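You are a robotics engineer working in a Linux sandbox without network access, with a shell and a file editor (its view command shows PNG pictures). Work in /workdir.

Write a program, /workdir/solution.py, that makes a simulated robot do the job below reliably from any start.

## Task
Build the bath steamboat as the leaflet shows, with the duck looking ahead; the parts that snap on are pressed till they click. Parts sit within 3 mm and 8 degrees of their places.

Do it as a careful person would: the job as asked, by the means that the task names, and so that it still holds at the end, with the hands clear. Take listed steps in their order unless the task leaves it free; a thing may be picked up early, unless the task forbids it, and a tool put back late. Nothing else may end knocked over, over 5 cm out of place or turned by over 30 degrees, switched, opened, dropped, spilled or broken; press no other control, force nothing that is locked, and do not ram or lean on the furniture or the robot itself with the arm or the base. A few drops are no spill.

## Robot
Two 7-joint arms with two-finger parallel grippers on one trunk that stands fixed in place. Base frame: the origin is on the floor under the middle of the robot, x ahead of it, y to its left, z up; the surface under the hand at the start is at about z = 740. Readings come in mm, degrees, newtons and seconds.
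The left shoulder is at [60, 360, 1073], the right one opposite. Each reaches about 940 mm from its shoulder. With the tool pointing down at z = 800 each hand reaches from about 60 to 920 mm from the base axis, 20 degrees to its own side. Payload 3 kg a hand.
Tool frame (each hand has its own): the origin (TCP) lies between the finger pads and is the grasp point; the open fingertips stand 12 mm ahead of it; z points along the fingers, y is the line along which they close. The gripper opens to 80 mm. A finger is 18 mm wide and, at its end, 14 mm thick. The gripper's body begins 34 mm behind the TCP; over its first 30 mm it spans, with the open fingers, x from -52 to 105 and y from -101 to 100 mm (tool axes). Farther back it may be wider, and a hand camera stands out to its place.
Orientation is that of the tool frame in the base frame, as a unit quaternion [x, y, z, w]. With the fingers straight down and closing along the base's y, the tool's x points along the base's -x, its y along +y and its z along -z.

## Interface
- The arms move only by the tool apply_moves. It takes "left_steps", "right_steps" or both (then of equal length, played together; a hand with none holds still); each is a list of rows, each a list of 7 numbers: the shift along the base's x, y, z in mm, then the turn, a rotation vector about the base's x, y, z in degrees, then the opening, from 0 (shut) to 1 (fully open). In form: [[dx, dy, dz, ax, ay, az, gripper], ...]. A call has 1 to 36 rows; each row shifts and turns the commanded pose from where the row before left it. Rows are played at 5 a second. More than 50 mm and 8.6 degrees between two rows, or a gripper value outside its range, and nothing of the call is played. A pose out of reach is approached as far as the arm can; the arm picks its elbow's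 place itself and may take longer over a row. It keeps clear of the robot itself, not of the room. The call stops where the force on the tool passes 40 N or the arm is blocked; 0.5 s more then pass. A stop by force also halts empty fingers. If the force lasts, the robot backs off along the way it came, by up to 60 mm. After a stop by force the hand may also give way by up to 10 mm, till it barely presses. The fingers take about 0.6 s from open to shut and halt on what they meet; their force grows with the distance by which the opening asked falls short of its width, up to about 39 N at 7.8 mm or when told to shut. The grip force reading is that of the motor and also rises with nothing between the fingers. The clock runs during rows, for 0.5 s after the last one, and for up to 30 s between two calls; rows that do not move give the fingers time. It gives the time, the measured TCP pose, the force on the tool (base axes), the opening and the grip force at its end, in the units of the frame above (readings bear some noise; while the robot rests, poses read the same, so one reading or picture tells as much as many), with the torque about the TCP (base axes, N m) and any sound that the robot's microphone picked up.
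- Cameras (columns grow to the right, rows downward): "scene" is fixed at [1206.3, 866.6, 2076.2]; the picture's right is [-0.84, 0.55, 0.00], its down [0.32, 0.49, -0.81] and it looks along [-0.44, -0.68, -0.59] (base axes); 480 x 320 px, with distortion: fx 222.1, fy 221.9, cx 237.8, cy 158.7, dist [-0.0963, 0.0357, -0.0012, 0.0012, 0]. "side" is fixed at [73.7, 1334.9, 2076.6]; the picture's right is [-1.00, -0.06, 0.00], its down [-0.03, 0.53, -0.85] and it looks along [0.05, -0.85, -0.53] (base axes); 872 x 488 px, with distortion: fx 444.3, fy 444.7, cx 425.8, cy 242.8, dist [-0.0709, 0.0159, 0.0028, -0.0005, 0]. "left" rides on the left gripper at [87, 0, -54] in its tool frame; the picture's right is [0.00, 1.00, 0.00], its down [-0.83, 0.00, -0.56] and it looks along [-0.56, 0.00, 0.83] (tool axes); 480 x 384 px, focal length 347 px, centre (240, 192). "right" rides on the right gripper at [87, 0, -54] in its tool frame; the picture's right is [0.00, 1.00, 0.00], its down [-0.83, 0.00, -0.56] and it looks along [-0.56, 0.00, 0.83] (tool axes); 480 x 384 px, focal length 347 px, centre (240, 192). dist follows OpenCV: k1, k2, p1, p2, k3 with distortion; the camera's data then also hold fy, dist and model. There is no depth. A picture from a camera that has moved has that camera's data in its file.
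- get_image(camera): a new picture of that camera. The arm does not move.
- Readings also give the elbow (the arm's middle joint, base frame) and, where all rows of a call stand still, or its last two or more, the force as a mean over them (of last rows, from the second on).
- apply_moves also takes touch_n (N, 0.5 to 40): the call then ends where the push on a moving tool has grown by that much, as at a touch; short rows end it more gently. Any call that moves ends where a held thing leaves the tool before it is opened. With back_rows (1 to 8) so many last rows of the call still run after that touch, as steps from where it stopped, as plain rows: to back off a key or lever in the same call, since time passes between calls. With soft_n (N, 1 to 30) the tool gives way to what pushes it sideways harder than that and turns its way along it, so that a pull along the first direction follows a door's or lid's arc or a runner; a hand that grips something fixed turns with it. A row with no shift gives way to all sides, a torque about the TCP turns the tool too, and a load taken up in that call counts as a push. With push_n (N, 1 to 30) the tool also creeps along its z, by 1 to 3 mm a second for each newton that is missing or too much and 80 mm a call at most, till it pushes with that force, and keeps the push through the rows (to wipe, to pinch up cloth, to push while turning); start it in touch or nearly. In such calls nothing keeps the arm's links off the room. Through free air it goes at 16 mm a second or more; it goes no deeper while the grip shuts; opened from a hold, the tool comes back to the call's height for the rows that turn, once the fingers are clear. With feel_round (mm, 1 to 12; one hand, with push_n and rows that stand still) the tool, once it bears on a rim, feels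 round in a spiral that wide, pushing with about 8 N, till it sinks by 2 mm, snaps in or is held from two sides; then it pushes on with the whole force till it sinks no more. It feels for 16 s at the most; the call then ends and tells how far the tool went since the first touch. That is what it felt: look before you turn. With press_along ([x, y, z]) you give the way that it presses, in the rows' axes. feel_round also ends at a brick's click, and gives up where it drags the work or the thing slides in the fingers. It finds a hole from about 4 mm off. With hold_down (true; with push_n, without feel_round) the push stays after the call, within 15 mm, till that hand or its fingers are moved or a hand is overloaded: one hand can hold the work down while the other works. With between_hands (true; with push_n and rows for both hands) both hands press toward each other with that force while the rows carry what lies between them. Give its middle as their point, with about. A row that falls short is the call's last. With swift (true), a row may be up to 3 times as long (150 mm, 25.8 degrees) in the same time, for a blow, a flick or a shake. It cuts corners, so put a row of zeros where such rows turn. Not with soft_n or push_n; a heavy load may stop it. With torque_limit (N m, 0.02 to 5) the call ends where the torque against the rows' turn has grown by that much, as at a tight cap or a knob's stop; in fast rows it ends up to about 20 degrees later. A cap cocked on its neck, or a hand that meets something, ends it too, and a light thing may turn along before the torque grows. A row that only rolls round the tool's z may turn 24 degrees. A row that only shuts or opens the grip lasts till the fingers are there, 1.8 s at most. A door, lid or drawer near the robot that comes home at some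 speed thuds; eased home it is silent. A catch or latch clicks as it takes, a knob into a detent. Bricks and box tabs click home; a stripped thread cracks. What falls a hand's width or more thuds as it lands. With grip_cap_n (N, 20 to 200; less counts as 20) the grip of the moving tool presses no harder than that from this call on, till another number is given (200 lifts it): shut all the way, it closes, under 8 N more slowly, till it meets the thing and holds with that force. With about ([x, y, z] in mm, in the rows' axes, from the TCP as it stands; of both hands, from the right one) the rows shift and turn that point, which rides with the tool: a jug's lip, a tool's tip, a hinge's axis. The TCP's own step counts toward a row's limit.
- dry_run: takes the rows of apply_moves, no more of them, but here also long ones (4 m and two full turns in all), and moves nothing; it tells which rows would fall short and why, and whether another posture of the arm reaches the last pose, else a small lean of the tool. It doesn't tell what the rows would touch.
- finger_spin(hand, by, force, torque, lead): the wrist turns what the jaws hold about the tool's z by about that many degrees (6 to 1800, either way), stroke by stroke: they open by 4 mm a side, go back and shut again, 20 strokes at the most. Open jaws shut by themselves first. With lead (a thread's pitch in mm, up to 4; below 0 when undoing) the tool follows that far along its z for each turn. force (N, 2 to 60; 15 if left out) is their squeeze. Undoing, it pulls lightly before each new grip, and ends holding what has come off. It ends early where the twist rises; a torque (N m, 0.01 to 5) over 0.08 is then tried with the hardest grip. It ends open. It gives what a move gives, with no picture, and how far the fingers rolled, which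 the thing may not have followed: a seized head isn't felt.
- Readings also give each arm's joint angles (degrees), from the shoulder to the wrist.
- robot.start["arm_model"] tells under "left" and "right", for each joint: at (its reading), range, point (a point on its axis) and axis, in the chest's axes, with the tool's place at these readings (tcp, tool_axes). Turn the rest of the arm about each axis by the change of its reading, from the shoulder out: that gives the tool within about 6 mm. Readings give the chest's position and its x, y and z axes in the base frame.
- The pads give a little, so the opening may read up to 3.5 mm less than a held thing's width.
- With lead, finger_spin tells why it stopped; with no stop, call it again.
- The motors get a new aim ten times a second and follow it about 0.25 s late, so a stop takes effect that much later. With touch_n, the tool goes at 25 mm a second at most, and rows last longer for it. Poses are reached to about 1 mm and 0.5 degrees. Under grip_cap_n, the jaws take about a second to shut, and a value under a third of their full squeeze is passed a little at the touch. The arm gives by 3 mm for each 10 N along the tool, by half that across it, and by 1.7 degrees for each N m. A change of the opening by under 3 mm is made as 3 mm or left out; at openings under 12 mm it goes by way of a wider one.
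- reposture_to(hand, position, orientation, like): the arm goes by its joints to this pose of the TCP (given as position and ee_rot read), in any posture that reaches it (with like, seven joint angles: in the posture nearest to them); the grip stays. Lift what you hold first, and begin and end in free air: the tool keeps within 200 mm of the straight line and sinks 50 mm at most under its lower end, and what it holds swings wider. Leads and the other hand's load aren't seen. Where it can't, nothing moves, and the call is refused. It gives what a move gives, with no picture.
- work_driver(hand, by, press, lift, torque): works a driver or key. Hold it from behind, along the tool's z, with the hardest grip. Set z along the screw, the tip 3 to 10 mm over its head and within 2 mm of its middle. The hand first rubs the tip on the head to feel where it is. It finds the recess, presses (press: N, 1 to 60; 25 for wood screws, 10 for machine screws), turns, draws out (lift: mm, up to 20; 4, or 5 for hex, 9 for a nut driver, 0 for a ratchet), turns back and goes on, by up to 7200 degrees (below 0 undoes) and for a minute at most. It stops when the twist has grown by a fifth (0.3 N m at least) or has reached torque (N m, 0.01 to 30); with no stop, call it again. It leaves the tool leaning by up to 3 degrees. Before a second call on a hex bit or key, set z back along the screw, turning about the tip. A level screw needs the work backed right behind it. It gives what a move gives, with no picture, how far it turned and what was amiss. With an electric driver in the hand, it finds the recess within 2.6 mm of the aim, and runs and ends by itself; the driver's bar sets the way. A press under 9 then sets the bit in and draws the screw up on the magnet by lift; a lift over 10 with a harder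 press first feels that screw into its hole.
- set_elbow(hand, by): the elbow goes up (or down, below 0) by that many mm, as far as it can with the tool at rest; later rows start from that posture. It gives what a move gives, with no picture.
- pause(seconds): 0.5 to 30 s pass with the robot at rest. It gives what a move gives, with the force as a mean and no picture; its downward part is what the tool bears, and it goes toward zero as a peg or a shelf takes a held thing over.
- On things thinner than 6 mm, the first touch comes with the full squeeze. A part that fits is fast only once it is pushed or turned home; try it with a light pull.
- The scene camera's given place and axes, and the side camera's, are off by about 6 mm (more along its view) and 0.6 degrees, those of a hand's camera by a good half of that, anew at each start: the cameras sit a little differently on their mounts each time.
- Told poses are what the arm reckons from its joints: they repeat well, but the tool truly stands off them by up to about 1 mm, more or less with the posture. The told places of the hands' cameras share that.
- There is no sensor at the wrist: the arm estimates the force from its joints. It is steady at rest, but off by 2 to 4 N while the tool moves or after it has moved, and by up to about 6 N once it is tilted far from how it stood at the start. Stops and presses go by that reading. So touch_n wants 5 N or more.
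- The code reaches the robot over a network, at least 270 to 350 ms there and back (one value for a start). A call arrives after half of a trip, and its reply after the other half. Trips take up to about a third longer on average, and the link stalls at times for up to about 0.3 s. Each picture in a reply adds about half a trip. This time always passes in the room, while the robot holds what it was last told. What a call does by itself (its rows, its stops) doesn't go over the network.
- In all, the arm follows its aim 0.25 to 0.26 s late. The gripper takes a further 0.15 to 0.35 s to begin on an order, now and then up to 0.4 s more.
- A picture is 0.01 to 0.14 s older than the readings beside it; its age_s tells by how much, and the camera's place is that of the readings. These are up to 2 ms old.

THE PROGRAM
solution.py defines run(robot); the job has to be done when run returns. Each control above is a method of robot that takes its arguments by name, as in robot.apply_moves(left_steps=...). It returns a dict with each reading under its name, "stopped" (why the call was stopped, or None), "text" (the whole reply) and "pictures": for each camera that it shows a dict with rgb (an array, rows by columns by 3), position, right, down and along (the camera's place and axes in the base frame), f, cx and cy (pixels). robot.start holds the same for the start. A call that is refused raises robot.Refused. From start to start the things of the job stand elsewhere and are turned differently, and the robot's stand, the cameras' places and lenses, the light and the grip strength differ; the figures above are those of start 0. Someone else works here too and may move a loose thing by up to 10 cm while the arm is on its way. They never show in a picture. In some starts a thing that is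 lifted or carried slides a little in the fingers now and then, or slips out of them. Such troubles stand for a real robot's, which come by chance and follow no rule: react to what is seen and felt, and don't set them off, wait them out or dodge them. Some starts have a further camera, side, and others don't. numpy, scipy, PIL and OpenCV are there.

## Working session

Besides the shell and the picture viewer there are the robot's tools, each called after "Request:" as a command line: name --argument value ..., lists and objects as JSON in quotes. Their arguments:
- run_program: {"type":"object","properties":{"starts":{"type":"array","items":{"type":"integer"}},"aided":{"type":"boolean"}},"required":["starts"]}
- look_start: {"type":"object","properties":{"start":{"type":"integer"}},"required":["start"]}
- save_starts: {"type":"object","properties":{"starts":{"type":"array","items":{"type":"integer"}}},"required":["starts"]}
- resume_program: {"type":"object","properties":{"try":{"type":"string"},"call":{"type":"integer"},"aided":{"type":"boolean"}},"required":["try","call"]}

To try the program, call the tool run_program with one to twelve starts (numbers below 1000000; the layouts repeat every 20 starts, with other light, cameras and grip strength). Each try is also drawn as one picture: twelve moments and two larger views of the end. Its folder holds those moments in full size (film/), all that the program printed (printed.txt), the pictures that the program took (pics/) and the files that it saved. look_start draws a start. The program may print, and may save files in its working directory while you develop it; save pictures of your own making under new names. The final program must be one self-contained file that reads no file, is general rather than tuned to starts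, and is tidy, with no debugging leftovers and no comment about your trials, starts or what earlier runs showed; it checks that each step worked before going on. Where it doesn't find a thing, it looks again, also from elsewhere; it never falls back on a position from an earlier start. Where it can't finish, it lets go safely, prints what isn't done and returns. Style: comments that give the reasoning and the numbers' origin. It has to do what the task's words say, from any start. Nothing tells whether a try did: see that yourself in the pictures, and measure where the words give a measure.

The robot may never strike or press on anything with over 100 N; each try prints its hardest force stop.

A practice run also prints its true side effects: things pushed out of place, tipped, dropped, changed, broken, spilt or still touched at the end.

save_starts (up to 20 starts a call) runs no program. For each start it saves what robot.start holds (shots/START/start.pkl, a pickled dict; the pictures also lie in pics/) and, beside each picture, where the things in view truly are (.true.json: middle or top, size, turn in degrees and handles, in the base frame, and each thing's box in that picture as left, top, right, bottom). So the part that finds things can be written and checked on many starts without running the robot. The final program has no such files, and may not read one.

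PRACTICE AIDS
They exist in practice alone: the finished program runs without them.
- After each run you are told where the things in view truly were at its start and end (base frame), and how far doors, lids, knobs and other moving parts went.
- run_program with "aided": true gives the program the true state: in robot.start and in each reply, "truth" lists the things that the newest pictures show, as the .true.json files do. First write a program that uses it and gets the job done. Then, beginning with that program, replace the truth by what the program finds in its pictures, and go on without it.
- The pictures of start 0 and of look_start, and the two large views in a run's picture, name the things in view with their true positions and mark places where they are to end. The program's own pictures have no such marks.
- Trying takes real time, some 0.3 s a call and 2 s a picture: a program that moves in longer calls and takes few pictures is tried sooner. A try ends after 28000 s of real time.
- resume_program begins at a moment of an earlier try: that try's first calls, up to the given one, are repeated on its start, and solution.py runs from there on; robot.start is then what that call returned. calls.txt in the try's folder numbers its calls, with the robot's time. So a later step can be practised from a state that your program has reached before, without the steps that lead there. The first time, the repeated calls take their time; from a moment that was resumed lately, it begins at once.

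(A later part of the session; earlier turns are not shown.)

```bash
cd /workdir; python3 - <<'E'
import json,glob
for s in range(20):
    th={}
    for c in ['scene','right','left','side']:
        try: d=json.load(open(f'shots/{s}/pics/000_{c}.true.json'))
        except: continue
    print('--- start',s)
    for t in d['things']:
        print('  %-20s'%t['name'],t['centre'],t['size'],t['yaw'],t['tilt'],t['foot_top_z'],{k:v for k,v in t.items() if k not in('name','centre','size','yaw','tilt','foot_top_z','box')})
E
python3 -c "
import pkgutil
print(sorted(m.name for m in pkgutil.iter_modules() if 'site-packages' in str(m.module_finder) or 'dist-packages' in str(m.module_finder)))"; python3 --version
```

```text
--- start 0
  boat hull            [740.0, -13.0, 760.0] [238.0, 80.0, 40.0] 79.0 0 [740.0, 780.0] {}
  ballast bar          [710.0, 370.0, 752.0] [50.0, 20.0, 16.0] -90.0 0 [744.0, 760.0] {}
  clockwork motor      [710.0, 285.0, 767.0] [38.0, 32.0, 46.0] -90.0 0 [744.0, 790.0] {}
  paddle wheel         [780.0, 374.0, 770.0] [52.0, 52.0, 82.0] -90.0 90 [743.0, 797.0] {}
  flag mast            [854.0, -368.0, 750.0] [32.0, 13.0, 70.0] 14.0 95 [734.0, 766.0] {}
  life ring            [740.0, -267.0, 749.0] [36.0, 36.0, 10.0] 9.0 0 [744.0, 754.0] {}
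  wing winder          [598.0, 97.0, 746.0] [34.0, 14.0, 27.0] -55.0 104 [736.0, 756.0] {}
  boat deck            [637.0, 302.0, 759.0] [134.0, 80.0, 31.0] -90.0 0 [744.0, 775.0] {}
  boat cabin           [790.0, 227.0, 764.0] [70.0, 46.0, 41.0] -76.0 0 [744.0, 785.0] {}
  smokestack           [846.0, -130.0, 749.0] [19.0, 19.0, 44.0] -148.0 89 [739.0, 759.0] {}
  smokestack           [838.0, -204.0, 753.0] [19.0, 19.0, 44.0] -6.0 89 [742.0, 764.0] {}
  wheelhouse           [554.0, -249.0, 754.0] [28.0, 34.0, 28.0] 16.0 0 [740.0, 768.0] {}
  wheelhouse roof      [752.0, -348.0, 756.0] [34.0, 42.0, 24.0] 127.0 0 [744.0, 768.0] {}
  duck captain         [679.0, -297.0, 756.0] [42.0, 27.0, 41.0] -46.0 99 [735.0, 776.0] {}
  boat tray            [715.0, -285.0, 749.0] [260.0, 270.0, 19.0] -90.0 0 [740.0, 758.0] {}
  boat fittings tray   [715.0, 305.0, 746.0] [260.0, 270.0, 12.0] -90.0 0 [740.0, 752.0] {}
--- start 1
  boat hull            [689.0, -70.0, 760.0] [238.0, 80.0, 40.0] -4.0 0 [740.0, 780.0] {}
  ballast bar          [706.0, 377.0, 752.0] [50.0, 20.0, 16.0] -92.0 0 [744.0, 760.0] {}
  clockwork motor      [754.0, 265.0, 767.0] [38.0, 32.0, 46.0] -35.0 0 [744.0, 790.0] {}
  paddle wheel         [776.0, 380.0, 770.0] [52.0, 52.0, 82.0] -92.0 90 [743.0, 797.0] {}
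  flag mast            [855.0, -391.0, 751.0] [32.0, 13.0, 70.0] 12.0 95 [734.0, 769.0] {}
  life ring            [606.0, -254.0, 749.0] [36.0, 36.0, 10.0] -139.0 0 [744.0, 754.0] {}
  wing winder          [606.0, 157.0, 746.0] [34.0, 14.0, 27.0] 81.0 104 [736.0, 756.0] {}
  boat deck            [626.0, 331.0, 759.0] [134.0, 80.0, 31.0] -103.0 0 [744.0, 775.0] {}
  boat cabin           [877.0, 312.0, 760.0] [70.0, 46.0, 41.0] 94.0 0 [740.0, 781.0] {}
  smokestack           [830.0, -210.0, 753.0] [19.0, 19.0, 44.0] 103.0 89 [743.0, 763.0] {}
  smokestack           [865.0, -288.0, 749.0] [19.0, 19.0, 44.0] 90.0 89 [739.0, 759.0] {}
  wheelhouse           [747.0, -254.0, 758.0] [28.0, 34.0, 28.0] 65.0 0 [744.0, 772.0] {}
  wheelhouse roof      [759.0, -365.0, 756.0] [34.0, 42.0, 24.0] 169.0 0 [744.0, 768.0] {}
  duck captain         [728.0, -440.0, 752.0] [42.0, 27.0, 41.0] -173.0 107 [729.0, 775.0] {}
  boat tray            [715.0, -285.0, 749.0] [260.0, 270.0, 19.0] -90.0 0 [740.0, 758.0] {}
  boat fittings tray   [709.0, 312.0, 746.0] [260.0, 270.0, 12.0] -92.0 0 [740.0, 752.0] {}
--- start 2
  boat hull            [711.0, 51.0, 760.0] [238.0, 80.0, 40.0] 10.0 0 [740.0, 780.0] {}
  ballast bar          [549.0, 334.0, 748.0] [50.0, 20.0, 16.0] 22.0 0 [740.0, 756.0] {}
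  clockwork motor      [710.0, 285.0, 767.0] [38.0, 32.0, 46.0] -90.0 0 [744.0, 790.0] {}
  paddle wheel         [780.0, 374.0, 770.0] [52.0, 52.0, 82.0] -90.0 90 [743.0, 797.0] {}
  flag mast            [826.0, -353.0, 749.0] [32.0, 13.0, 70.0] -155.0 95 [738.0, 760.0] {}
  life ring            [679.0, -244.0, 749.0] [36.0, 36.0, 10.0] -131.0 0 [744.0, 754.0] {}
  wing winder          [679.0, 204.0, 750.0] [34.0, 14.0, 27.0] 75.0 104 [740.0, 760.0] {}
  boat deck            [637.0, 302.0, 759.0] [134.0, 80.0, 31.0] -90.0 0 [744.0, 775.0] {}
  boat cabin           [776.0, 262.0, 764.0] [70.0, 46.0, 41.0] 2.0 0 [744.0, 785.0] {}
  smokestack           [913.0, -254.0, 749.0] [19.0, 19.0, 44.0] 7.0 89 [739.0, 759.0] {}
  smokestack           [822.0, -132.0, 749.0] [19.0, 19.0, 44.0] 153.0 89 [739.0, 759.0] {}
  wheelhouse           [769.0, -439.0, 754.0] [28.0, 34.0, 28.0] 107.0 0 [740.0, 768.0] {}
  wheelhouse roof      [716.0, -362.0, 756.0] [34.0, 42.0, 24.0] -67.0 0 [744.0, 768.0] {}
  duck captain         [634.0, -440.0, 752.0] [42.0, 27.0, 41.0] -103.0 107 [729.0, 775.0] {}
  boat tray            [715.0, -285.0, 749.0] [260.0, 270.0, 19.0] -90.0 0 [740.0, 758.0] {}
  boat fittings tray   [715.0, 305.0, 746.0] [260.0, 270.0, 12.0] -90.0 0 [740.0, 752.0] {}
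--- start 3
  boat hull            [769.0, -2.0, 760.0] [238.0, 80.0, 40.0] -98.0 0 [740.0, 780.0] {}
  ballast bar          [698.0, 405.0, 752.0] [50.0, 20.0, 16.0] -144.0 0 [744.0, 760.0] {}
  clockwork motor      [710.0, 285.0, 767.0] [38.0, 32.0, 46.0] -90.0 0 [744.0, 790.0] {}
  paddle wheel         [780.0, 374.0, 770.0] [52.0, 52.0, 82.0] -90.0 90 [743.0, 797.0] {}
  flag mast            [863.0, -330.0, 746.0] [32.0, 13.0, 70.0] -87.0 77 [725.0, 768.0] {}
  life ring            [783.0, -450.0, 745.0] [36.0, 36.0, 10.0] -62.0 0 [740.0, 750.0] {}
  wing winder          [720.0, 236.0, 750.0] [34.0, 14.0, 27.0] -167.0 104 [740.0, 760.0] {}
  boat deck            [637.0, 302.0, 759.0] [134.0, 80.0, 31.0] -90.0 0 [744.0, 775.0] {}
  boat cabin           [806.0, 224.0, 764.0] [70.0, 46.0, 41.0] -21.0 0 [744.0, 785.0] {}
  smokestack           [829.0, -210.0, 753.0] [19.0, 19.0, 44.0] 179.0 89 [740.0, 765.0] {}
  smokestack           [837.0, -282.0, 753.0] [19.0, 19.0, 44.0] 2.0 89 [740.0, 765.0] {}
  wheelhouse           [773.0, -215.0, 758.0] [28.0, 34.0, 28.0] 34.0 0 [744.0, 772.0] {}
  wheelhouse roof      [562.0, -298.0, 754.0] [34.0, 42.0, 24.0] 24.0 10 [738.0, 770.0] {}
  duck captain         [700.0, -369.0, 756.0] [42.0, 27.0, 41.0] 104.0 99 [735.0, 776.0] {}
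  boat tray            [715.0, -285.0, 749.0] [260.0, 270.0, 19.0] -90.0 0 [740.0, 758.0] {}
  boat fittings tray   [715.0, 305.0, 746.0] [260.0, 270.0, 12.0] -90.0 0 [740.0, 752.0] {}
--- start 4
  boat hull            [759.0, -64.0, 760.0] [238.0, 80.0, 40.0] 33.0 0 [740.0, 780.0] {}
  ballast bar          [760.0, 270.0, 752.0] [50.0, 20.0, 16.0] -90.0 0 [744.0, 760.0] {}
  clockwork motor      [760.0, 185.0, 767.0] [38.0, 32.0, 46.0] -90.0 0 [744.0, 790.0] {}
  paddle wheel         [830.0, 274.0, 770.0] [52.0, 52.0, 82.0] -90.0 90 [743.0, 797.0] {}
  flag mast            [910.0, -483.0, 747.0] [32.0, 13.0, 70.0] -113.0 75 [724.0, 770.0] {}
  life ring            [678.0, -369.0, 749.0] [36.0, 36.0, 10.0] -73.0 0 [744.0, 754.0] {}
  wing winder          [760.0, 120.0, 758.0] [34.0, 14.0, 27.0] -90.0 0 [744.0, 771.0] {}
  boat deck            [687.0, 202.0, 759.0] [134.0, 80.0, 31.0] -90.0 0 [744.0, 775.0] {}
  boat cabin           [850.0, 128.0, 764.0] [70.0, 46.0, 41.0] -156.0 0 [744.0, 785.0] {}
  smokestack           [842.0, -379.0, 753.0] [19.0, 19.0, 44.0] -25.0 89 [740.0, 765.0] {}
  smokestack           [941.0, -376.0, 749.0] [19.0, 19.0, 44.0] 23.0 89 [739.0, 759.0] {}
  wheelhouse           [765.0, -315.0, 758.0] [28.0, 34.0, 28.0] -90.0 0 [744.0, 772.0] {}
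  wheelhouse roof      [667.0, -488.0, 756.0] [34.0, 42.0, 24.0] 39.0 1 [744.0, 769.0] {}
  duck captain         [777.0, -545.0, 752.0] [42.0, 27.0, 41.0] -125.0 107 [729.0, 775.0] {}
  boat fittings tray   [765.0, 205.0, 746.0] [260.0, 270.0, 12.0] -90.0 0 [740.0, 752.0] {}
  boat tray            [765.0, -385.0, 749.0] [260.0, 270.0, 19.0] -90.0 0 [740.0, 758.0] {}
--- start 5
  boat hull            [703.0, -91.0, 760.0] [238.0, 80.0, 40.0] -72.0 0 [740.0, 780.0] {}
  ballast bar          [704.0, 267.0, 752.0] [50.0, 20.0, 16.0] -90.0 0 [744.0, 760.0] {}
  clockwork motor      [703.0, 182.0, 767.0] [38.0, 32.0, 46.0] -90.0 0 [744.0, 790.0] {}
  paddle wheel         [774.0, 271.0, 770.0] [52.0, 52.0, 82.0] -90.0 90 [743.0, 797.0] {}
  life ring            [604.0, -362.0, 749.0] [36.0, 36.0, 10.0] 131.0 0 [744.0, 754.0] {}
  wing winder          [703.0, 117.0, 758.0] [34.0, 14.0, 27.0] -90.0 0 [744.0, 771.0] {}
  boat deck            [630.0, 200.0, 759.0] [134.0, 80.0, 31.0] -90.0 0 [744.0, 775.0] {}
  boat cabin           [894.0, 199.0, 760.0] [70.0, 46.0, 41.0] -103.0 0 [740.0, 781.0] {}
  smokestack           [859.0, -294.0, 749.0] [19.0, 19.0, 44.0] -93.0 89 [739.0, 759.0] {}
  smokestack           [866.0, -356.0, 749.0] [19.0, 19.0, 44.0] -116.0 89 [739.0, 759.0] {}
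  wheelhouse           [710.0, -314.0, 758.0] [28.0, 34.0, 28.0] -94.0 0 [744.0, 772.0] {}
  wheelhouse roof      [662.0, -401.0, 756.0] [34.0, 42.0, 24.0] -50.0 0 [744.0, 768.0] {}
  duck captain         [711.0, -474.0, 756.0] [42.0, 27.0, 41.0] 28.0 99 [735.0, 776.0] {}
  boat fittings tray   [708.0, 202.0, 746.0] [260.0, 270.0, 12.0] -90.0 0 [740.0, 752.0] {}
  boat tray            [706.0, -384.0, 749.0] [260.0, 270.0, 19.0] -94.0 0 [740.0, 758.0] {}
--- start 6
  boat hull            [696.0, -4.0, 760.0] [238.0, 80.0, 40.0] -125.0 0 [740.0, 780.0] {}
  ballast bar          [551.0, 363.0, 748.0] [50.0, 20.0, 16.0] 14.0 0 [740.0, 756.0] {}
  clockwork motor      [710.0, 285.0, 767.0] [38.0, 32.0, 46.0] -90.0 0 [744.0, 790.0] {}
  paddle wheel         [780.0, 374.0, 770.0] [52.0, 52.0, 82.0] -90.0 90 [743.0, 797.0] {}
  flag mast            [824.0, -340.0, 749.0] [32.0, 13.0, 70.0] 2.0 95 [738.0, 760.0] {}
  life ring            [665.0, -273.0, 749.0] [36.0, 36.0, 10.0] -5.0 0 [744.0, 754.0] {}
  wing winder          [594.0, 155.0, 746.0] [34.0, 14.0, 27.0] 20.0 104 [736.0, 756.0] {}
  boat deck            [637.0, 302.0, 759.0] [134.0, 80.0, 31.0] -90.0 0 [744.0, 775.0] {}
  boat cabin           [787.0, 292.0, 764.0] [70.0, 46.0, 41.0] 144.0 0 [744.0, 785.0] {}
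  smokestack           [862.0, -134.0, 749.0] [19.0, 19.0, 44.0] -69.0 89 [739.0, 759.0] {}
  smokestack           [899.0, -237.0, 749.0] [19.0, 19.0, 44.0] 14.0 89 [739.0, 759.0] {}
  wheelhouse           [611.0, -274.0, 758.0] [28.0, 34.0, 28.0] 95.0 0 [744.0, 772.0] {}
  wheelhouse roof      [690.0, -368.0, 756.0] [34.0, 42.0, 24.0] 106.0 0 [744.0, 768.0] {}
  duck captain         [656.0, -447.0, 752.0] [42.0, 27.0, 41.0] -89.0 107 [729.0, 775.0] {}
  boat fittings tray   [716.0, 305.0, 746.0] [260.0, 270.0, 12.0] -90.0 0 [740.0, 752.0] {}
  boat tray            [715.0, -285.0, 749.0] [260.0, 270.0, 19.0] -90.0 0 [740.0, 758.0] {}
--- start 7
  boat hull            [704.0, 136.0, 760.0] [238.0, 80.0, 40.0] 29.0 0 [740.0, 780.0] {}
  ballast bar          [551.0, 402.0, 748.0] [50.0, 20.0, 16.0] 20.0 0 [740.0, 756.0] {}
  clockwork motor      [708.0, 380.0, 767.0] [38.0, 32.0, 46.0] -93.0 0 [744.0, 790.0] {}
  paddle wheel         [782.0, 466.0, 770.0] [52.0, 52.0, 82.0] -93.0 90 [743.0, 797.0] {}
  flag mast            [918.0, -186.0, 745.0] [32.0, 13.0, 70.0] 27.0 95 [734.0, 756.0] {}
  life ring            [609.0, -124.0, 749.0] [36.0, 36.0, 10.0] -161.0 0 [744.0, 754.0] {}
  wing winder          [750.0, 286.0, 750.0] [34.0, 14.0, 27.0] 1.0 104 [740.0, 760.0] {}
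  boat deck            [636.0, 400.0, 759.0] [134.0, 80.0, 31.0] -93.0 0 [744.0, 775.0] {}
  boat cabin           [783.0, 356.0, 764.0] [70.0, 46.0, 41.0] -178.0 0 [744.0, 785.0] {}
  smokestack           [786.0, -182.0, 753.0] [19.0, 19.0, 44.0] 42.0 89 [740.0, 765.0] {}
  smokestack           [829.0, -201.0, 753.0] [19.0, 19.0, 44.0] 167.0 89 [740.0, 765.0] {}
  wheelhouse           [702.0, -127.0, 758.0] [28.0, 34.0, 28.0] -52.0 0 [744.0, 772.0] {}
  wheelhouse roof      [596.0, -199.0, 756.0] [34.0, 42.0, 24.0] -176.0 2 [744.0, 769.0] {}
  duck captain         [709.0, -274.0, 756.0] [42.0, 27.0, 41.0] 96.0 99 [735.0, 776.0] {}
  boat tray            [715.0, -185.0, 749.0] [260.0, 270.0, 19.0] -90.0 0 [740.0, 758.0] {}
  boat fittings tray   [714.0, 400.0, 746.0] [260.0, 270.0, 12.0] -93.0 0 [740.0, 752.0] {}
--- start 8
  boat hull            [718.0, -60.0, 760.0] [238.0, 80.0, 40.0] -27.0 0 [740.0, 780.0] {}
  ballast bar          [639.0, 351.0, 752.0] [50.0, 20.0, 16.0] 174.0 0 [744.0, 760.0] {}
  clockwork motor      [710.0, 235.0, 767.0] [38.0, 32.0, 46.0] -90.0 0 [744.0, 790.0] {}
  paddle wheel         [780.0, 324.0, 770.0] [52.0, 52.0, 82.0] -90.0 90 [743.0, 797.0] {}
  flag mast            [849.0, -356.0, 747.0] [32.0, 13.0, 70.0] 164.0 84 [729.0, 765.0] {}
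  life ring            [601.0, -310.0, 749.0] [36.0, 36.0, 10.0] 158.0 0 [744.0, 754.0] {}
  wing winder          [725.0, 161.0, 750.0] [34.0, 14.0, 27.0] 116.0 104 [740.0, 760.0] {}
  boat deck            [637.0, 252.0, 759.0] [134.0, 80.0, 31.0] -90.0 0 [744.0, 775.0] {}
  boat cabin           [794.0, 247.0, 764.0] [70.0, 46.0, 41.0] -23.0 0 [744.0, 785.0] {}
  smokestack           [816.0, -220.0, 753.0] [19.0, 19.0, 44.0] -92.0 89 [740.0, 765.0] {}
  smokestack           [843.0, -183.0, 749.0] [19.0, 19.0, 44.0] -14.0 89 [739.0, 759.0] {}
  wheelhouse           [721.0, -302.0, 758.0] [28.0, 34.0, 28.0] 6.0 0 [744.0, 772.0] {}
  wheelhouse roof      [669.0, -439.0, 756.0] [34.0, 42.0, 24.0] 136.0 2 [744.0, 769.0] {}
  duck captain         [753.0, -430.0, 756.0] [42.0, 27.0, 41.0] -19.0 99 [735.0, 776.0] {}
  boat tray            [715.0, -335.0, 749.0] [260.0, 270.0, 19.0] -90.0 0 [740.0, 758.0] {}
  boat fittings tray   [715.0, 255.0, 746.0] [260.0, 270.0, 12.0] -90.0 0 [740.0, 752.0] {}
--- start 9
  boat hull            [712.0, -83.0, 760.0] [238.0, 80.0, 40.0] -158.0 0 [740.0, 780.0] {}
  ballast bar          [709.0, 275.0, 752.0] [50.0, 20.0, 16.0] -88.0 0 [744.0, 760.0] {}
  clockwork motor      [711.0, 190.0, 767.0] [38.0, 32.0, 46.0] -88.0 0 [744.0, 790.0] {}
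  paddle wheel         [778.0, 281.0, 770.0] [52.0, 52.0, 82.0] -88.0 90 [743.0, 797.0] {}
  flag mast            [815.0, -475.0, 749.0] [32.0, 13.0, 70.0] -12.0 95 [738.0, 760.0] {}
  life ring            [657.0, -328.0, 749.0] [36.0, 36.0, 10.0] 13.0 0 [744.0, 754.0] {}
  wing winder          [713.0, 125.0, 758.0] [34.0, 14.0, 27.0] -88.0 0 [744.0, 771.0] {}
  boat deck            [638.0, 204.0, 759.0] [134.0, 80.0, 31.0] -88.0 0 [744.0, 775.0] {}
  boat cabin           [784.0, 185.0, 764.0] [70.0, 46.0, 41.0] 106.0 0 [744.0, 785.0] {}
  smokestack           [823.0, -306.0, 753.0] [19.0, 19.0, 44.0] -130.0 89 [740.0, 765.0] {}
  smokestack           [873.0, -278.0, 749.0] [19.0, 19.0, 44.0] 77.0 89 [739.0, 759.0] {}
  wheelhouse           [740.0, -338.0, 758.0] [28.0, 34.0, 28.0] -2.0 0 [744.0, 772.0] {}
  wheelhouse roof      [685.0, -419.0, 756.0] [34.0, 42.0, 24.0] 172.0 0 [744.0, 768.0] {}
  duck captain         [752.0, -392.0, 756.0] [42.0, 27.0, 41.0] 103.0 99 [735.0, 776.0] {}
  boat fittings tray   [716.0, 210.0, 746.0] [260.0, 270.0, 12.0] -88.0 0 [740.0, 752.0] {}
  boat tray            [715.0, -385.0, 749.0] [260.0, 270.0, 19.0] -90.0 0 [740.0, 758.0] {}
--- start 10
  boat hull            [748.0, -30.0, 760.0] [238.0, 80.0, 40.0] 156.0 0 [740.0, 780.0] {}
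  ballast bar          [760.0, 370.0, 752.0] [50.0, 20.0, 16.0] -90.0 0 [744.0, 760.0] {}
  clockwork motor      [760.0, 285.0, 767.0] [38.0, 32.0, 46.0] -90.0 0 [744.0, 790.0] {}
  paddle wheel         [830.0, 374.0, 770.0] [52.0, 52.0, 82.0] -90.0 90 [743.0, 797.0] {}
  flag mast            [859.0, -329.0, 749.0] [32.0, 13.0, 70.0] 83.0 95 [738.0, 760.0] {}
  life ring            [612.0, -279.0, 745.0] [36.0, 36.0, 10.0] -99.0 0 [740.0, 750.0] {}
  wing winder          [667.0, 151.0, 746.0] [34.0, 14.0, 27.0] -132.0 104 [736.0, 756.0] {}
  boat deck            [687.0, 302.0, 759.0] [134.0, 80.0, 31.0] -90.0 0 [744.0, 775.0] {}
  boat cabin           [840.0, 250.0, 764.0] [70.0, 46.0, 41.0] -90.0 0 [744.0, 785.0] {}
  smokestack           [934.0, -284.0, 749.0] [19.0, 19.0, 44.0] -51.0 89 [736.0, 761.0] {}
  smokestack           [880.0, -259.0, 753.0] [19.0, 19.0, 44.0] 163.0 89 [740.0, 765.0] {}
  wheelhouse           [777.0, -257.0, 758.0] [28.0, 34.0, 28.0] 57.0 0 [744.0, 772.0] {}
  wheelhouse roof      [669.0, -386.0, 756.0] [34.0, 42.0, 24.0] -112.0 0 [744.0, 768.0] {}
  duck captain         [741.0, -390.0, 756.0] [42.0, 27.0, 41.0] 65.0 99 [735.0, 776.0] {}
  boat fittings tray   [765.0, 305.0, 746.0] [260.0, 270.0, 12.0] -90.0 0 [740.0, 752.0] {}
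  boat tray            [765.0, -285.0, 749.0] [260.0, 270.0, 19.0] -90.0 0 [740.0, 758.0] {}
--- start 11
  boat hull            [714.0, -119.0, 760.0] [238.0, 80.0, 40.0] -171.0 0 [740.0, 780.0] {}
  ballast bar          [710.0, 320.0, 752.0] [50.0, 20.0, 16.0] -90.0 0 [744.0, 760.0] {}
  clockwork motor      [710.0, 235.0, 767.0] [38.0, 32.0, 46.0] -90.0 0 [744.0, 790.0] {}
  paddle wheel         [780.0, 324.0, 770.0] [52.0, 52.0, 82.0] -90.0 90 [743.0, 797.0] {}
  flag mast            [869.0, -371.0, 745.0] [32.0, 13.0, 70.0] -144.0 80 [725.0, 765.0] {}
  life ring            [635.0, -265.0, 749.0] [36.0, 36.0, 10.0] -90.0 0 [744.0, 754.0] {}
  wing winder          [710.0, 170.0, 758.0] [34.0, 14.0, 27.0] -90.0 0 [744.0, 771.0] {}
  boat deck            [637.0, 252.0, 759.0] [134.0, 80.0, 31.0] -90.0 0 [744.0, 775.0] {}
  boat cabin           [805.0, 244.0, 764.0] [70.0, 46.0, 41.0] 143.0 0 [744.0, 785.0] {}
  smokestack           [788.0, -228.0, 753.0] [19.0, 19.0, 44.0] -93.0 89 [740.0, 765.0] {}
  smokestack           [904.0, -280.0, 749.0] [19.0, 19.0, 44.0] 112.0 89 [739.0, 759.0] {}
  wheelhouse           [731.0, -268.0, 758.0] [28.0, 34.0, 28.0] 67.0 0 [744.0, 772.0] {}
  wheelhouse roof      [756.0, -500.0, 752.0] [34.0, 42.0, 24.0] 137.0 0 [740.0, 764.0] {}
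  duck captain         [611.0, -447.0, 757.0] [42.0, 27.0, 41.0] 38.0 85 [738.0, 776.0] {}
  boat fittings tray   [715.0, 255.0, 746.0] [260.0, 270.0, 12.0] -90.0 0 [740.0, 752.0] {}
  steamboat leaflet    [1007.0, 70.0, 873.0] [420.0, 193.0, 265.0] -92.0 0 [740.0, 1005.0] {}
--- start 12
  boat hull            [734.0, 28.0, 760.0] [238.0, 80.0, 40.0] 32.0 0 [740.0, 780.0] {}
  ballast bar          [714.0, 420.0, 752.0] [50.0, 20.0, 16.0] -90.0 0 [744.0, 760.0] {}
  clockwork motor      [714.0, 335.0, 767.0] [38.0, 32.0, 46.0] -90.0 0 [744.0, 790.0] {}
  paddle wheel         [784.0, 424.0, 770.0] [52.0, 52.0, 82.0] -90.0 90 [743.0, 797.0] {}
  flag mast            [912.0, -309.0, 745.0] [32.0, 13.0, 70.0] 177.0 95 [734.0, 756.0] {}
  life ring            [642.0, -198.0, 749.0] [36.0, 36.0, 10.0] -136.0 0 [744.0, 754.0] {}
  wing winder          [714.0, 270.0, 758.0] [34.0, 14.0, 27.0] -90.0 0 [744.0, 771.0] {}
  boat deck            [641.0, 352.0, 759.0] [134.0, 80.0, 31.0] -90.0 0 [744.0, 775.0] {}
  boat cabin           [792.0, 268.0, 764.0] [70.0, 46.0, 41.0] -106.0 0 [744.0, 785.0] {}
  smokestack           [818.0, -150.0, 753.0] [19.0, 19.0, 44.0] 1.0 89 [740.0, 765.0] {}
  smokestack           [815.0, -224.0, 753.0] [19.0, 19.0, 44.0] 167.0 89 [740.0, 765.0] {}
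  wheelhouse           [703.0, -167.0, 758.0] [28.0, 34.0, 28.0] -91.0 0 [744.0, 772.0] {}
  wheelhouse roof      [668.0, -271.0, 756.0] [34.0, 42.0, 24.0] 43.0 0 [744.0, 768.0] {}
  duck captain         [640.0, -384.0, 753.0] [42.0, 27.0, 41.0] -141.0 87 [731.0, 775.0] {}
  boat tray            [702.0, -237.0, 749.0] [260.0, 270.0, 19.0] -91.0 0 [740.0, 758.0] {}
  boat fittings tray   [719.0, 355.0, 746.0] [260.0, 270.0, 12.0] -90.0 0 [740.0, 752.0] {}
--- start 13
  boat hull            [736.0, 6.0, 760.0] [238.0, 80.0, 40.0] 155.0 0 [740.0, 780.0] {}
  ballast bar          [868.0, 328.0, 748.0] [50.0, 20.0, 16.0] -101.0 0 [740.0, 756.0] {}
  clockwork motor      [712.0, 280.0, 767.0] [38.0, 32.0, 46.0] -87.0 0 [744.0, 790.0] {}
  paddle wheel         [778.0, 372.0, 770.0] [52.0, 52.0, 82.0] -87.0 90 [743.0, 797.0] {}
  flag mast            [855.0, -318.0, 749.0] [32.0, 13.0, 70.0] 16.0 95 [735.0, 764.0] {}
  life ring            [557.0, -213.0, 745.0] [36.0, 36.0, 10.0] -135.0 0 [740.0, 750.0] {}
  wing winder          [716.0, 215.0, 758.0] [34.0, 14.0, 27.0] -87.0 0 [744.0, 771.0] {}
  boat deck            [639.0, 293.0, 759.0] [134.0, 80.0, 31.0] -87.0 0 [744.0, 775.0] {}
  boat cabin           [789.0, 278.0, 764.0] [70.0, 46.0, 41.0] 9.0 0 [744.0, 785.0] {}
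  smokestack           [822.0, -171.0, 753.0] [19.0, 19.0, 44.0] 83.0 89 [740.0, 765.0] {}
  smokestack           [880.0, -228.0, 749.0] [19.0, 19.0, 44.0] 172.0 89 [739.0, 759.0] {}
  wheelhouse           [788.0, -306.0, 758.0] [28.0, 34.0, 28.0] 56.0 0 [744.0, 772.0] {}
  wheelhouse roof      [648.0, -396.0, 756.0] [34.0, 42.0, 24.0] -77.0 2 [744.0, 769.0] {}
  duck captain         [633.0, -303.0, 756.0] [42.0, 27.0, 41.0] 70.0 99 [735.0, 776.0] {}
  boat tray            [715.0, -285.0, 749.0] [260.0, 270.0, 19.0] -90.0 0 [740.0, 758.0] {}
  boat fittings tray   [716.0, 300.0, 746.0] [260.0, 270.0, 12.0] -87.0 0 [740.0, 752.0] {}
--- start 14
  boat hull            [686.0, -35.0, 760.0] [238.0, 80.0, 40.0] 150.0 0 [740.0, 780.0] {}
  ballast bar          [542.0, 249.0, 748.0] [50.0, 20.0, 16.0] -138.0 0 [740.0, 756.0] {}
  clockwork motor      [710.0, 235.0, 767.0] [38.0, 32.0, 46.0] -90.0 0 [744.0, 790.0] {}
  paddle wheel         [780.0, 324.0, 770.0] [52.0, 52.0, 82.0] -90.0 90 [743.0, 797.0] {}
  flag mast            [833.0, -432.0, 753.0] [32.0, 13.0, 70.0] 170.0 96 [739.0, 766.0] {}
  life ring            [669.0, -285.0, 749.0] [36.0, 36.0, 10.0] -138.0 0 [744.0, 754.0] {}
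  wing winder          [613.0, 149.0, 750.0] [34.0, 14.0, 27.0] 42.0 104 [740.0, 760.0] {}
  boat deck            [637.0, 252.0, 759.0] [134.0, 80.0, 31.0] -90.0 0 [744.0, 775.0] {}
  boat cabin           [790.0, 200.0, 764.0] [70.0, 46.0, 41.0] -90.0 0 [744.0, 785.0] {}
  smokestack           [866.0, -313.0, 749.0] [19.0, 19.0, 44.0] 84.0 89 [739.0, 759.0] {}
  smokestack           [825.0, -244.0, 753.0] [19.0, 19.0, 44.0] -12.0 89 [740.0, 765.0] {}
  wheelhouse           [773.0, -425.0, 758.0] [28.0, 34.0, 28.0] -152.0 0 [744.0, 772.0] {}
  wheelhouse roof      [742.0, -343.0, 756.0] [34.0, 42.0, 24.0] -137.0 0 [744.0, 768.0] {}
  duck captain         [606.0, -387.0, 756.0] [42.0, 27.0, 41.0] 113.0 99 [735.0, 776.0] {}
  boat tray            [715.0, -335.0, 749.0] [260.0, 270.0, 19.0] -90.0 0 [740.0, 758.0] {}
  boat fittings tray   [715.0, 255.0, 746.0] [260.0, 270.0, 12.0] -90.0 0 [740.0, 752.0] {}
--- start 15
  boat hull            [685.0, 55.0, 760.0] [238.0, 80.0, 40.0] 112.0 0 [740.0, 780.0] {}
  ballast bar          [679.0, 462.0, 752.0] [50.0, 20.0, 16.0] 158.0 0 [744.0, 760.0] {}
  clockwork motor      [711.0, 324.0, 767.0] [38.0, 32.0, 46.0] -6.0 0 [744.0, 790.0] {}
  paddle wheel         [780.0, 425.0, 770.0] [52.0, 52.0, 82.0] -90.0 90 [744.0, 796.0] {}
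  flag mast            [812.0, -295.0, 749.0] [32.0, 13.0, 70.0] 42.0 95 [738.0, 760.0] {}
  life ring            [631.0, -182.0, 749.0] [36.0, 36.0, 10.0] -9.0 0 [744.0, 754.0] {}
  wing winder          [546.0, 261.0, 746.0] [34.0, 14.0, 27.0] -112.0 104 [736.0, 756.0] {}
  boat deck            [637.0, 352.0, 759.0] [134.0, 80.0, 31.0] -90.0 0 [744.0, 775.0] {}
  boat cabin           [790.0, 300.0, 764.0] [70.0, 46.0, 41.0] -90.0 0 [744.0, 785.0] {}
  smokestack           [908.0, -245.0, 749.0] [19.0, 19.0, 44.0] -81.0 89 [739.0, 759.0] {}
  smokestack           [822.0, -77.0, 749.0] [19.0, 19.0, 44.0] 51.0 89 [739.0, 759.0] {}
  wheelhouse           [722.0, -217.0, 758.0] [28.0, 34.0, 28.0] 7.0 0 [744.0, 772.0] {}
  wheelhouse roof      [717.0, -279.0, 756.0] [34.0, 42.0, 24.0] -98.0 0 [744.0, 768.0] {}
  duck captain         [563.0, -283.0, 755.0] [42.0, 27.0, 41.0] 74.0 82 [734.0, 776.0] {}
  boat fittings tray   [715.0, 355.0, 746.0] [260.0, 270.0, 12.0] -90.0 0 [740.0, 752.0] {}
  boat tray            [715.0, -235.0, 749.0] [260.0, 270.0, 19.0] -90.0 0 [740.0, 758.0] {}
--- start 16
  boat hull            [706.0, -70.0, 760.0] [238.0, 80.0, 40.0] -178.0 0 [740.0, 780.0] {}
  ballast bar          [564.0, 272.0, 748.0] [50.0, 20.0, 16.0] 79.0 0 [740.0, 756.0] {}
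  clockwork motor      [710.0, 185.0, 767.0] [38.0, 32.0, 46.0] -90.0 0 [744.0, 790.0] {}
  paddle wheel         [780.0, 274.0, 770.0] [52.0, 52.0, 82.0] -90.0 90 [743.0, 797.0] {}
  flag mast            [832.0, -426.0, 749.0] [32.0, 13.0, 70.0] -164.0 95 [738.0, 760.0] {}
  life ring            [635.0, -315.0, 749.0] [36.0, 36.0, 10.0] -90.0 0 [744.0, 754.0] {}
  wing winder          [777.0, 150.0, 750.0] [34.0, 14.0, 27.0] -45.0 104 [740.0, 760.0] {}
  boat deck            [637.0, 202.0, 759.0] [134.0, 80.0, 31.0] -90.0 0 [744.0, 775.0] {}
  boat cabin           [903.0, 200.0, 760.0] [70.0, 46.0, 41.0] 115.0 0 [740.0, 781.0] {}
  smokestack           [822.0, -287.0, 753.0] [19.0, 19.0, 44.0] 153.0 89 [740.0, 765.0] {}
  smokestack           [873.0, -352.0, 749.0] [19.0, 19.0, 44.0] 89.0 89 [739.0, 759.0] {}
  wheelhouse           [750.0, -349.0, 758.0] [28.0, 34.0, 28.0] 74.0 0 [744.0, 772.0] {}
  wheelhouse roof      [601.0, -492.0, 757.0] [34.0, 42.0, 24.0] 73.0 3 [743.0, 770.0] {}
  duck captain         [747.0, -559.0, 752.0] [42.0, 27.0, 41.0] -14.0 107 [729.0, 775.0] {}
  boat fittings tray   [715.0, 205.0, 746.0] [260.0, 270.0, 12.0] -90.0 0 [740.0, 752.0] {}
  boat tray            [715.0, -385.0, 749.0] [260.0, 270.0, 19.0] -90.0 0 [740.0, 758.0] {}
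--- start 17
  boat hull            [734.0, -40.0, 760.0] [238.0, 80.0, 40.0] -8.0 0 [740.0, 780.0] {}
  ballast bar          [710.0, 320.0, 752.0] [50.0, 20.0, 16.0] -90.0 0 [744.0, 760.0] {}
  clockwork motor      [728.0, 238.0, 767.0] [38.0, 32.0, 46.0] -125.0 0 [744.0, 790.0] {}
  paddle wheel         [780.0, 324.0, 770.0] [52.0, 52.0, 82.0] -90.0 90 [743.0, 797.0] {}
  flag mast            [861.0, -406.0, 751.0] [32.0, 13.0, 70.0] -10.0 95 [734.0, 769.0] {}
  life ring            [655.0, -302.0, 749.0] [36.0, 36.0, 10.0] -162.0 0 [744.0, 754.0] {}
  wing winder          [740.0, 181.0, 750.0] [34.0, 14.0, 27.0] -103.0 104 [740.0, 760.0] {}
  boat deck            [637.0, 252.0, 759.0] [134.0, 80.0, 31.0] -90.0 0 [744.0, 775.0] {}
  boat cabin           [805.0, 184.0, 764.0] [70.0, 46.0, 41.0] -114.0 0 [744.0, 785.0] {}
  smokestack           [825.0, -241.0, 753.0] [19.0, 19.0, 44.0] 24.0 89 [740.0, 765.0] {}
  smokestack           [854.0, -174.0, 749.0] [19.0, 19.0, 44.0] 83.0 89 [739.0, 759.0] {}
  wheelhouse           [720.0, -298.0, 758.0] [28.0, 34.0, 28.0] 39.0 0 [744.0, 772.0] {}
  wheelhouse roof      [762.0, -416.0, 756.0] [34.0, 42.0, 24.0] 167.0 0 [744.0, 768.0] {}
  duck captain         [603.0, -448.0, 757.0] [42.0, 27.0, 41.0] -111.0 86 [740.0, 775.0] {}
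  boat tray            [715.0, -335.0, 749.0] [260.0, 270.0, 19.0] -90.0 0 [740.0, 758.0] {}
  boat fittings tray   [715.0, 255.0, 746.0] [260.0, 270.0, 12.0] -90.0 0 [740.0, 752.0] {}
--- start 18
  boat hull            [687.0, 17.0, 760.0] [238.0, 80.0, 40.0] -60.0 0 [740.0, 780.0] {}
  ballast bar          [710.0, 370.0, 752.0] [50.0, 20.0, 16.0] -90.0 0 [744.0, 760.0] {}
  clockwork motor      [710.0, 285.0, 767.0] [38.0, 32.0, 46.0] -90.0 0 [744.0, 790.0] {}
  paddle wheel         [780.0, 374.0, 770.0] [52.0, 52.0, 82.0] -90.0 90 [743.0, 797.0] {}
  flag mast            [865.0, -341.0, 745.0] [32.0, 13.0, 70.0] -150.0 79 [724.0, 765.0] {}
  life ring            [666.0, -213.0, 749.0] [36.0, 36.0, 10.0] 175.0 0 [744.0, 754.0] {}
  wing winder          [604.0, 211.0, 750.0] [34.0, 14.0, 27.0] 162.0 104 [740.0, 760.0] {}
  boat deck            [637.0, 302.0, 759.0] [134.0, 80.0, 31.0] -90.0 0 [744.0, 775.0] {}
  boat cabin           [790.0, 250.0, 764.0] [70.0, 46.0, 41.0] -90.0 0 [744.0, 785.0] {}
  smokestack           [827.0, -231.0, 753.0] [19.0, 19.0, 44.0] -180.0 89 [740.0, 765.0] {}
  smokestack           [786.0, -296.0, 753.0] [19.0, 19.0, 44.0] 105.0 89 [740.0, 765.0] {}
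  wheelhouse           [727.0, -236.0, 758.0] [28.0, 34.0, 28.0] -84.0 0 [744.0, 772.0] {}
  wheelhouse roof      [698.0, -424.0, 754.0] [34.0, 42.0, 24.0] -176.0 10 [738.0, 770.0] {}
  duck captain         [603.0, -307.0, 756.0] [42.0, 27.0, 41.0] -146.0 99 [735.0, 776.0] {}
  boat tray            [715.0, -277.0, 749.0] [260.0, 270.0, 19.0] -93.0 0 [740.0, 758.0] {}
  boat fittings tray   [715.0, 305.0, 746.0] [260.0, 270.0, 12.0] -90.0 0 [740.0, 752.0] {}
--- start 19
  boat hull            [691.0, -86.0, 760.0] [238.0, 80.0, 40.0] 135.0 0 [740.0, 780.0] {}
  ballast bar          [717.0, 275.0, 752.0] [50.0, 20.0, 16.0] -95.0 0 [744.0, 760.0] {}
  clockwork motor      [709.0, 191.0, 767.0] [38.0, 32.0, 46.0] -95.0 0 [744.0, 790.0] {}
  paddle wheel         [787.0, 273.0, 770.0] [52.0, 52.0, 82.0] -95.0 90 [743.0, 797.0] {}
  flag mast            [836.0, -481.0, 750.0] [32.0, 13.0, 70.0] -167.0 96 [737.0, 762.0] {}
  life ring            [676.0, -323.0, 749.0] [36.0, 36.0, 10.0] -159.0 0 [744.0, 754.0] {}
  wing winder          [599.0, 113.0, 750.0] [34.0, 14.0, 27.0] -110.0 104 [740.0, 760.0] {}
  boat deck            [638.0, 214.0, 759.0] [134.0, 80.0, 31.0] -95.0 0 [744.0, 775.0] {}
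  boat cabin           [786.0, 149.0, 764.0] [70.0, 46.0, 41.0] -95.0 0 [744.0, 785.0] {}
  smokestack           [879.0, -384.0, 749.0] [19.0, 19.0, 44.0] 117.0 89 [739.0, 759.0] {}
  smokestack           [803.0, -293.0, 753.0] [19.0, 19.0, 44.0] 17.0 89 [740.0, 765.0] {}
  wheelhouse           [749.0, -332.0, 758.0] [28.0, 34.0, 28.0] -156.0 0 [744.0, 772.0] {}
  wheelhouse roof      [671.0, -595.0, 752.0] [34.0, 42.0, 24.0] -20.0 0 [740.0, 764.0] {}
  duck captain         [625.0, -503.0, 758.0] [42.0, 27.0, 41.0] -29.0 89 [740.0, 776.0] {}
  boat tray            [715.0, -385.0, 749.0] [260.0, 270.0, 19.0] -90.0 0 [740.0, 758.0] {}
  boat fittings tray   [716.0, 210.0, 746.0] [260.0, 270.0, 12.0] -95.0 0 [740.0, 752.0] {}
['OpenGL', 'PIL', 'absl', 'etils', 'fsspec', 'glfw', 'importlib_resources', 'mujoco', 'numpy', 'scipy', 'typing_extensions', 'zipp']
Python 3.13.15
```

Request:
look_start --start 1

```text
time: 0.0
left_position: [606.7, 296.9, 1034.4]
left_ee_rot: [0.001, 1.0, 0.0, 0.0]
left_wrist_force: [0.1, 0.0, 0.0]
left_ft_torque: [0.0, 0.0, 0.0]
left_grip_width: 80.0
left_grip_force: 0.1
left_joint angles: [3.3, 2.6, 3.3, 121.0, -0.2, 56.4, 6.6]
left_elbow: [155.9, 350.1, 1385.0]
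right_position: [582.5, -331.7, 1009.1]
right_ee_rot: [0.0, 1.0, 0.0, -0.001]
right_wrist_force: [-0.3, 0.3, 0.0]
right_ft_torque: [-0.04, 0.0, -0.02]
right_grip_width: 80.0
right_grip_force: 0.0
right_joint angles: [4.3, 0.0, -1.2, 128.2, 0.0, 51.9, 3.2]
right_elbow: [143.0, -356.0, 1389.1]
chest position: [-0.0, 0.0, 1072.9]
chest axes: [[1.0, 0.0, 0.0], [0.0, 1.0, 0.0], [0.0, 0.0, 1.0]]
pictures: runs/002_start1/pics/000_scene.png, runs/002_start1/pics/000_right.png, runs/002_start1/pics/000_left.png, runs/002_start1/pics/000_side.png
```

View /workdir/runs/002_start1/pics/000_right.png

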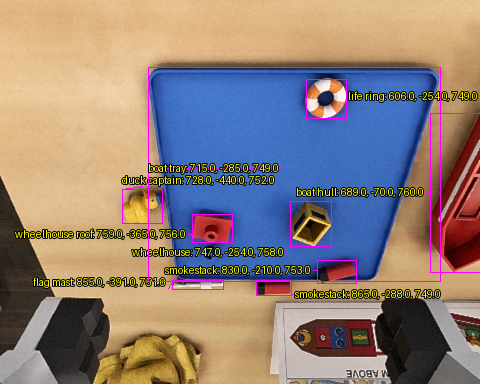

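View /workdir/runs/002_start1/pics/000_left.png

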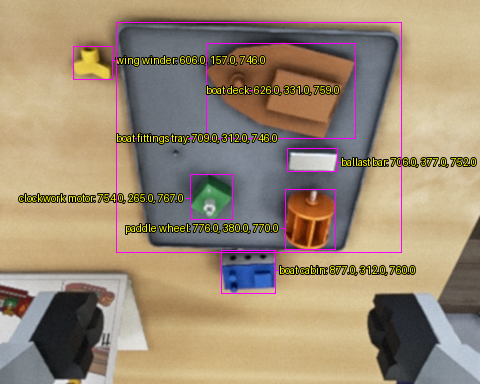

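```bash
cd /workdir; mkdir -p tmp; python3 - <<'E'
from PIL import Image
for nm,cam in (('L','left'),('R','right')):
  for half in range(2):
    W=Image.new('RGB',(480*4,384*3))
    for i in range(10):
        W.paste(Image.open(f'shots/{half*10+i}/pics/000_{cam}.png'),((i%4)*480,(i//4)*384))
    W.save(f'tmp/m{nm}{half}.png')
E
```

```text
(no output)
```

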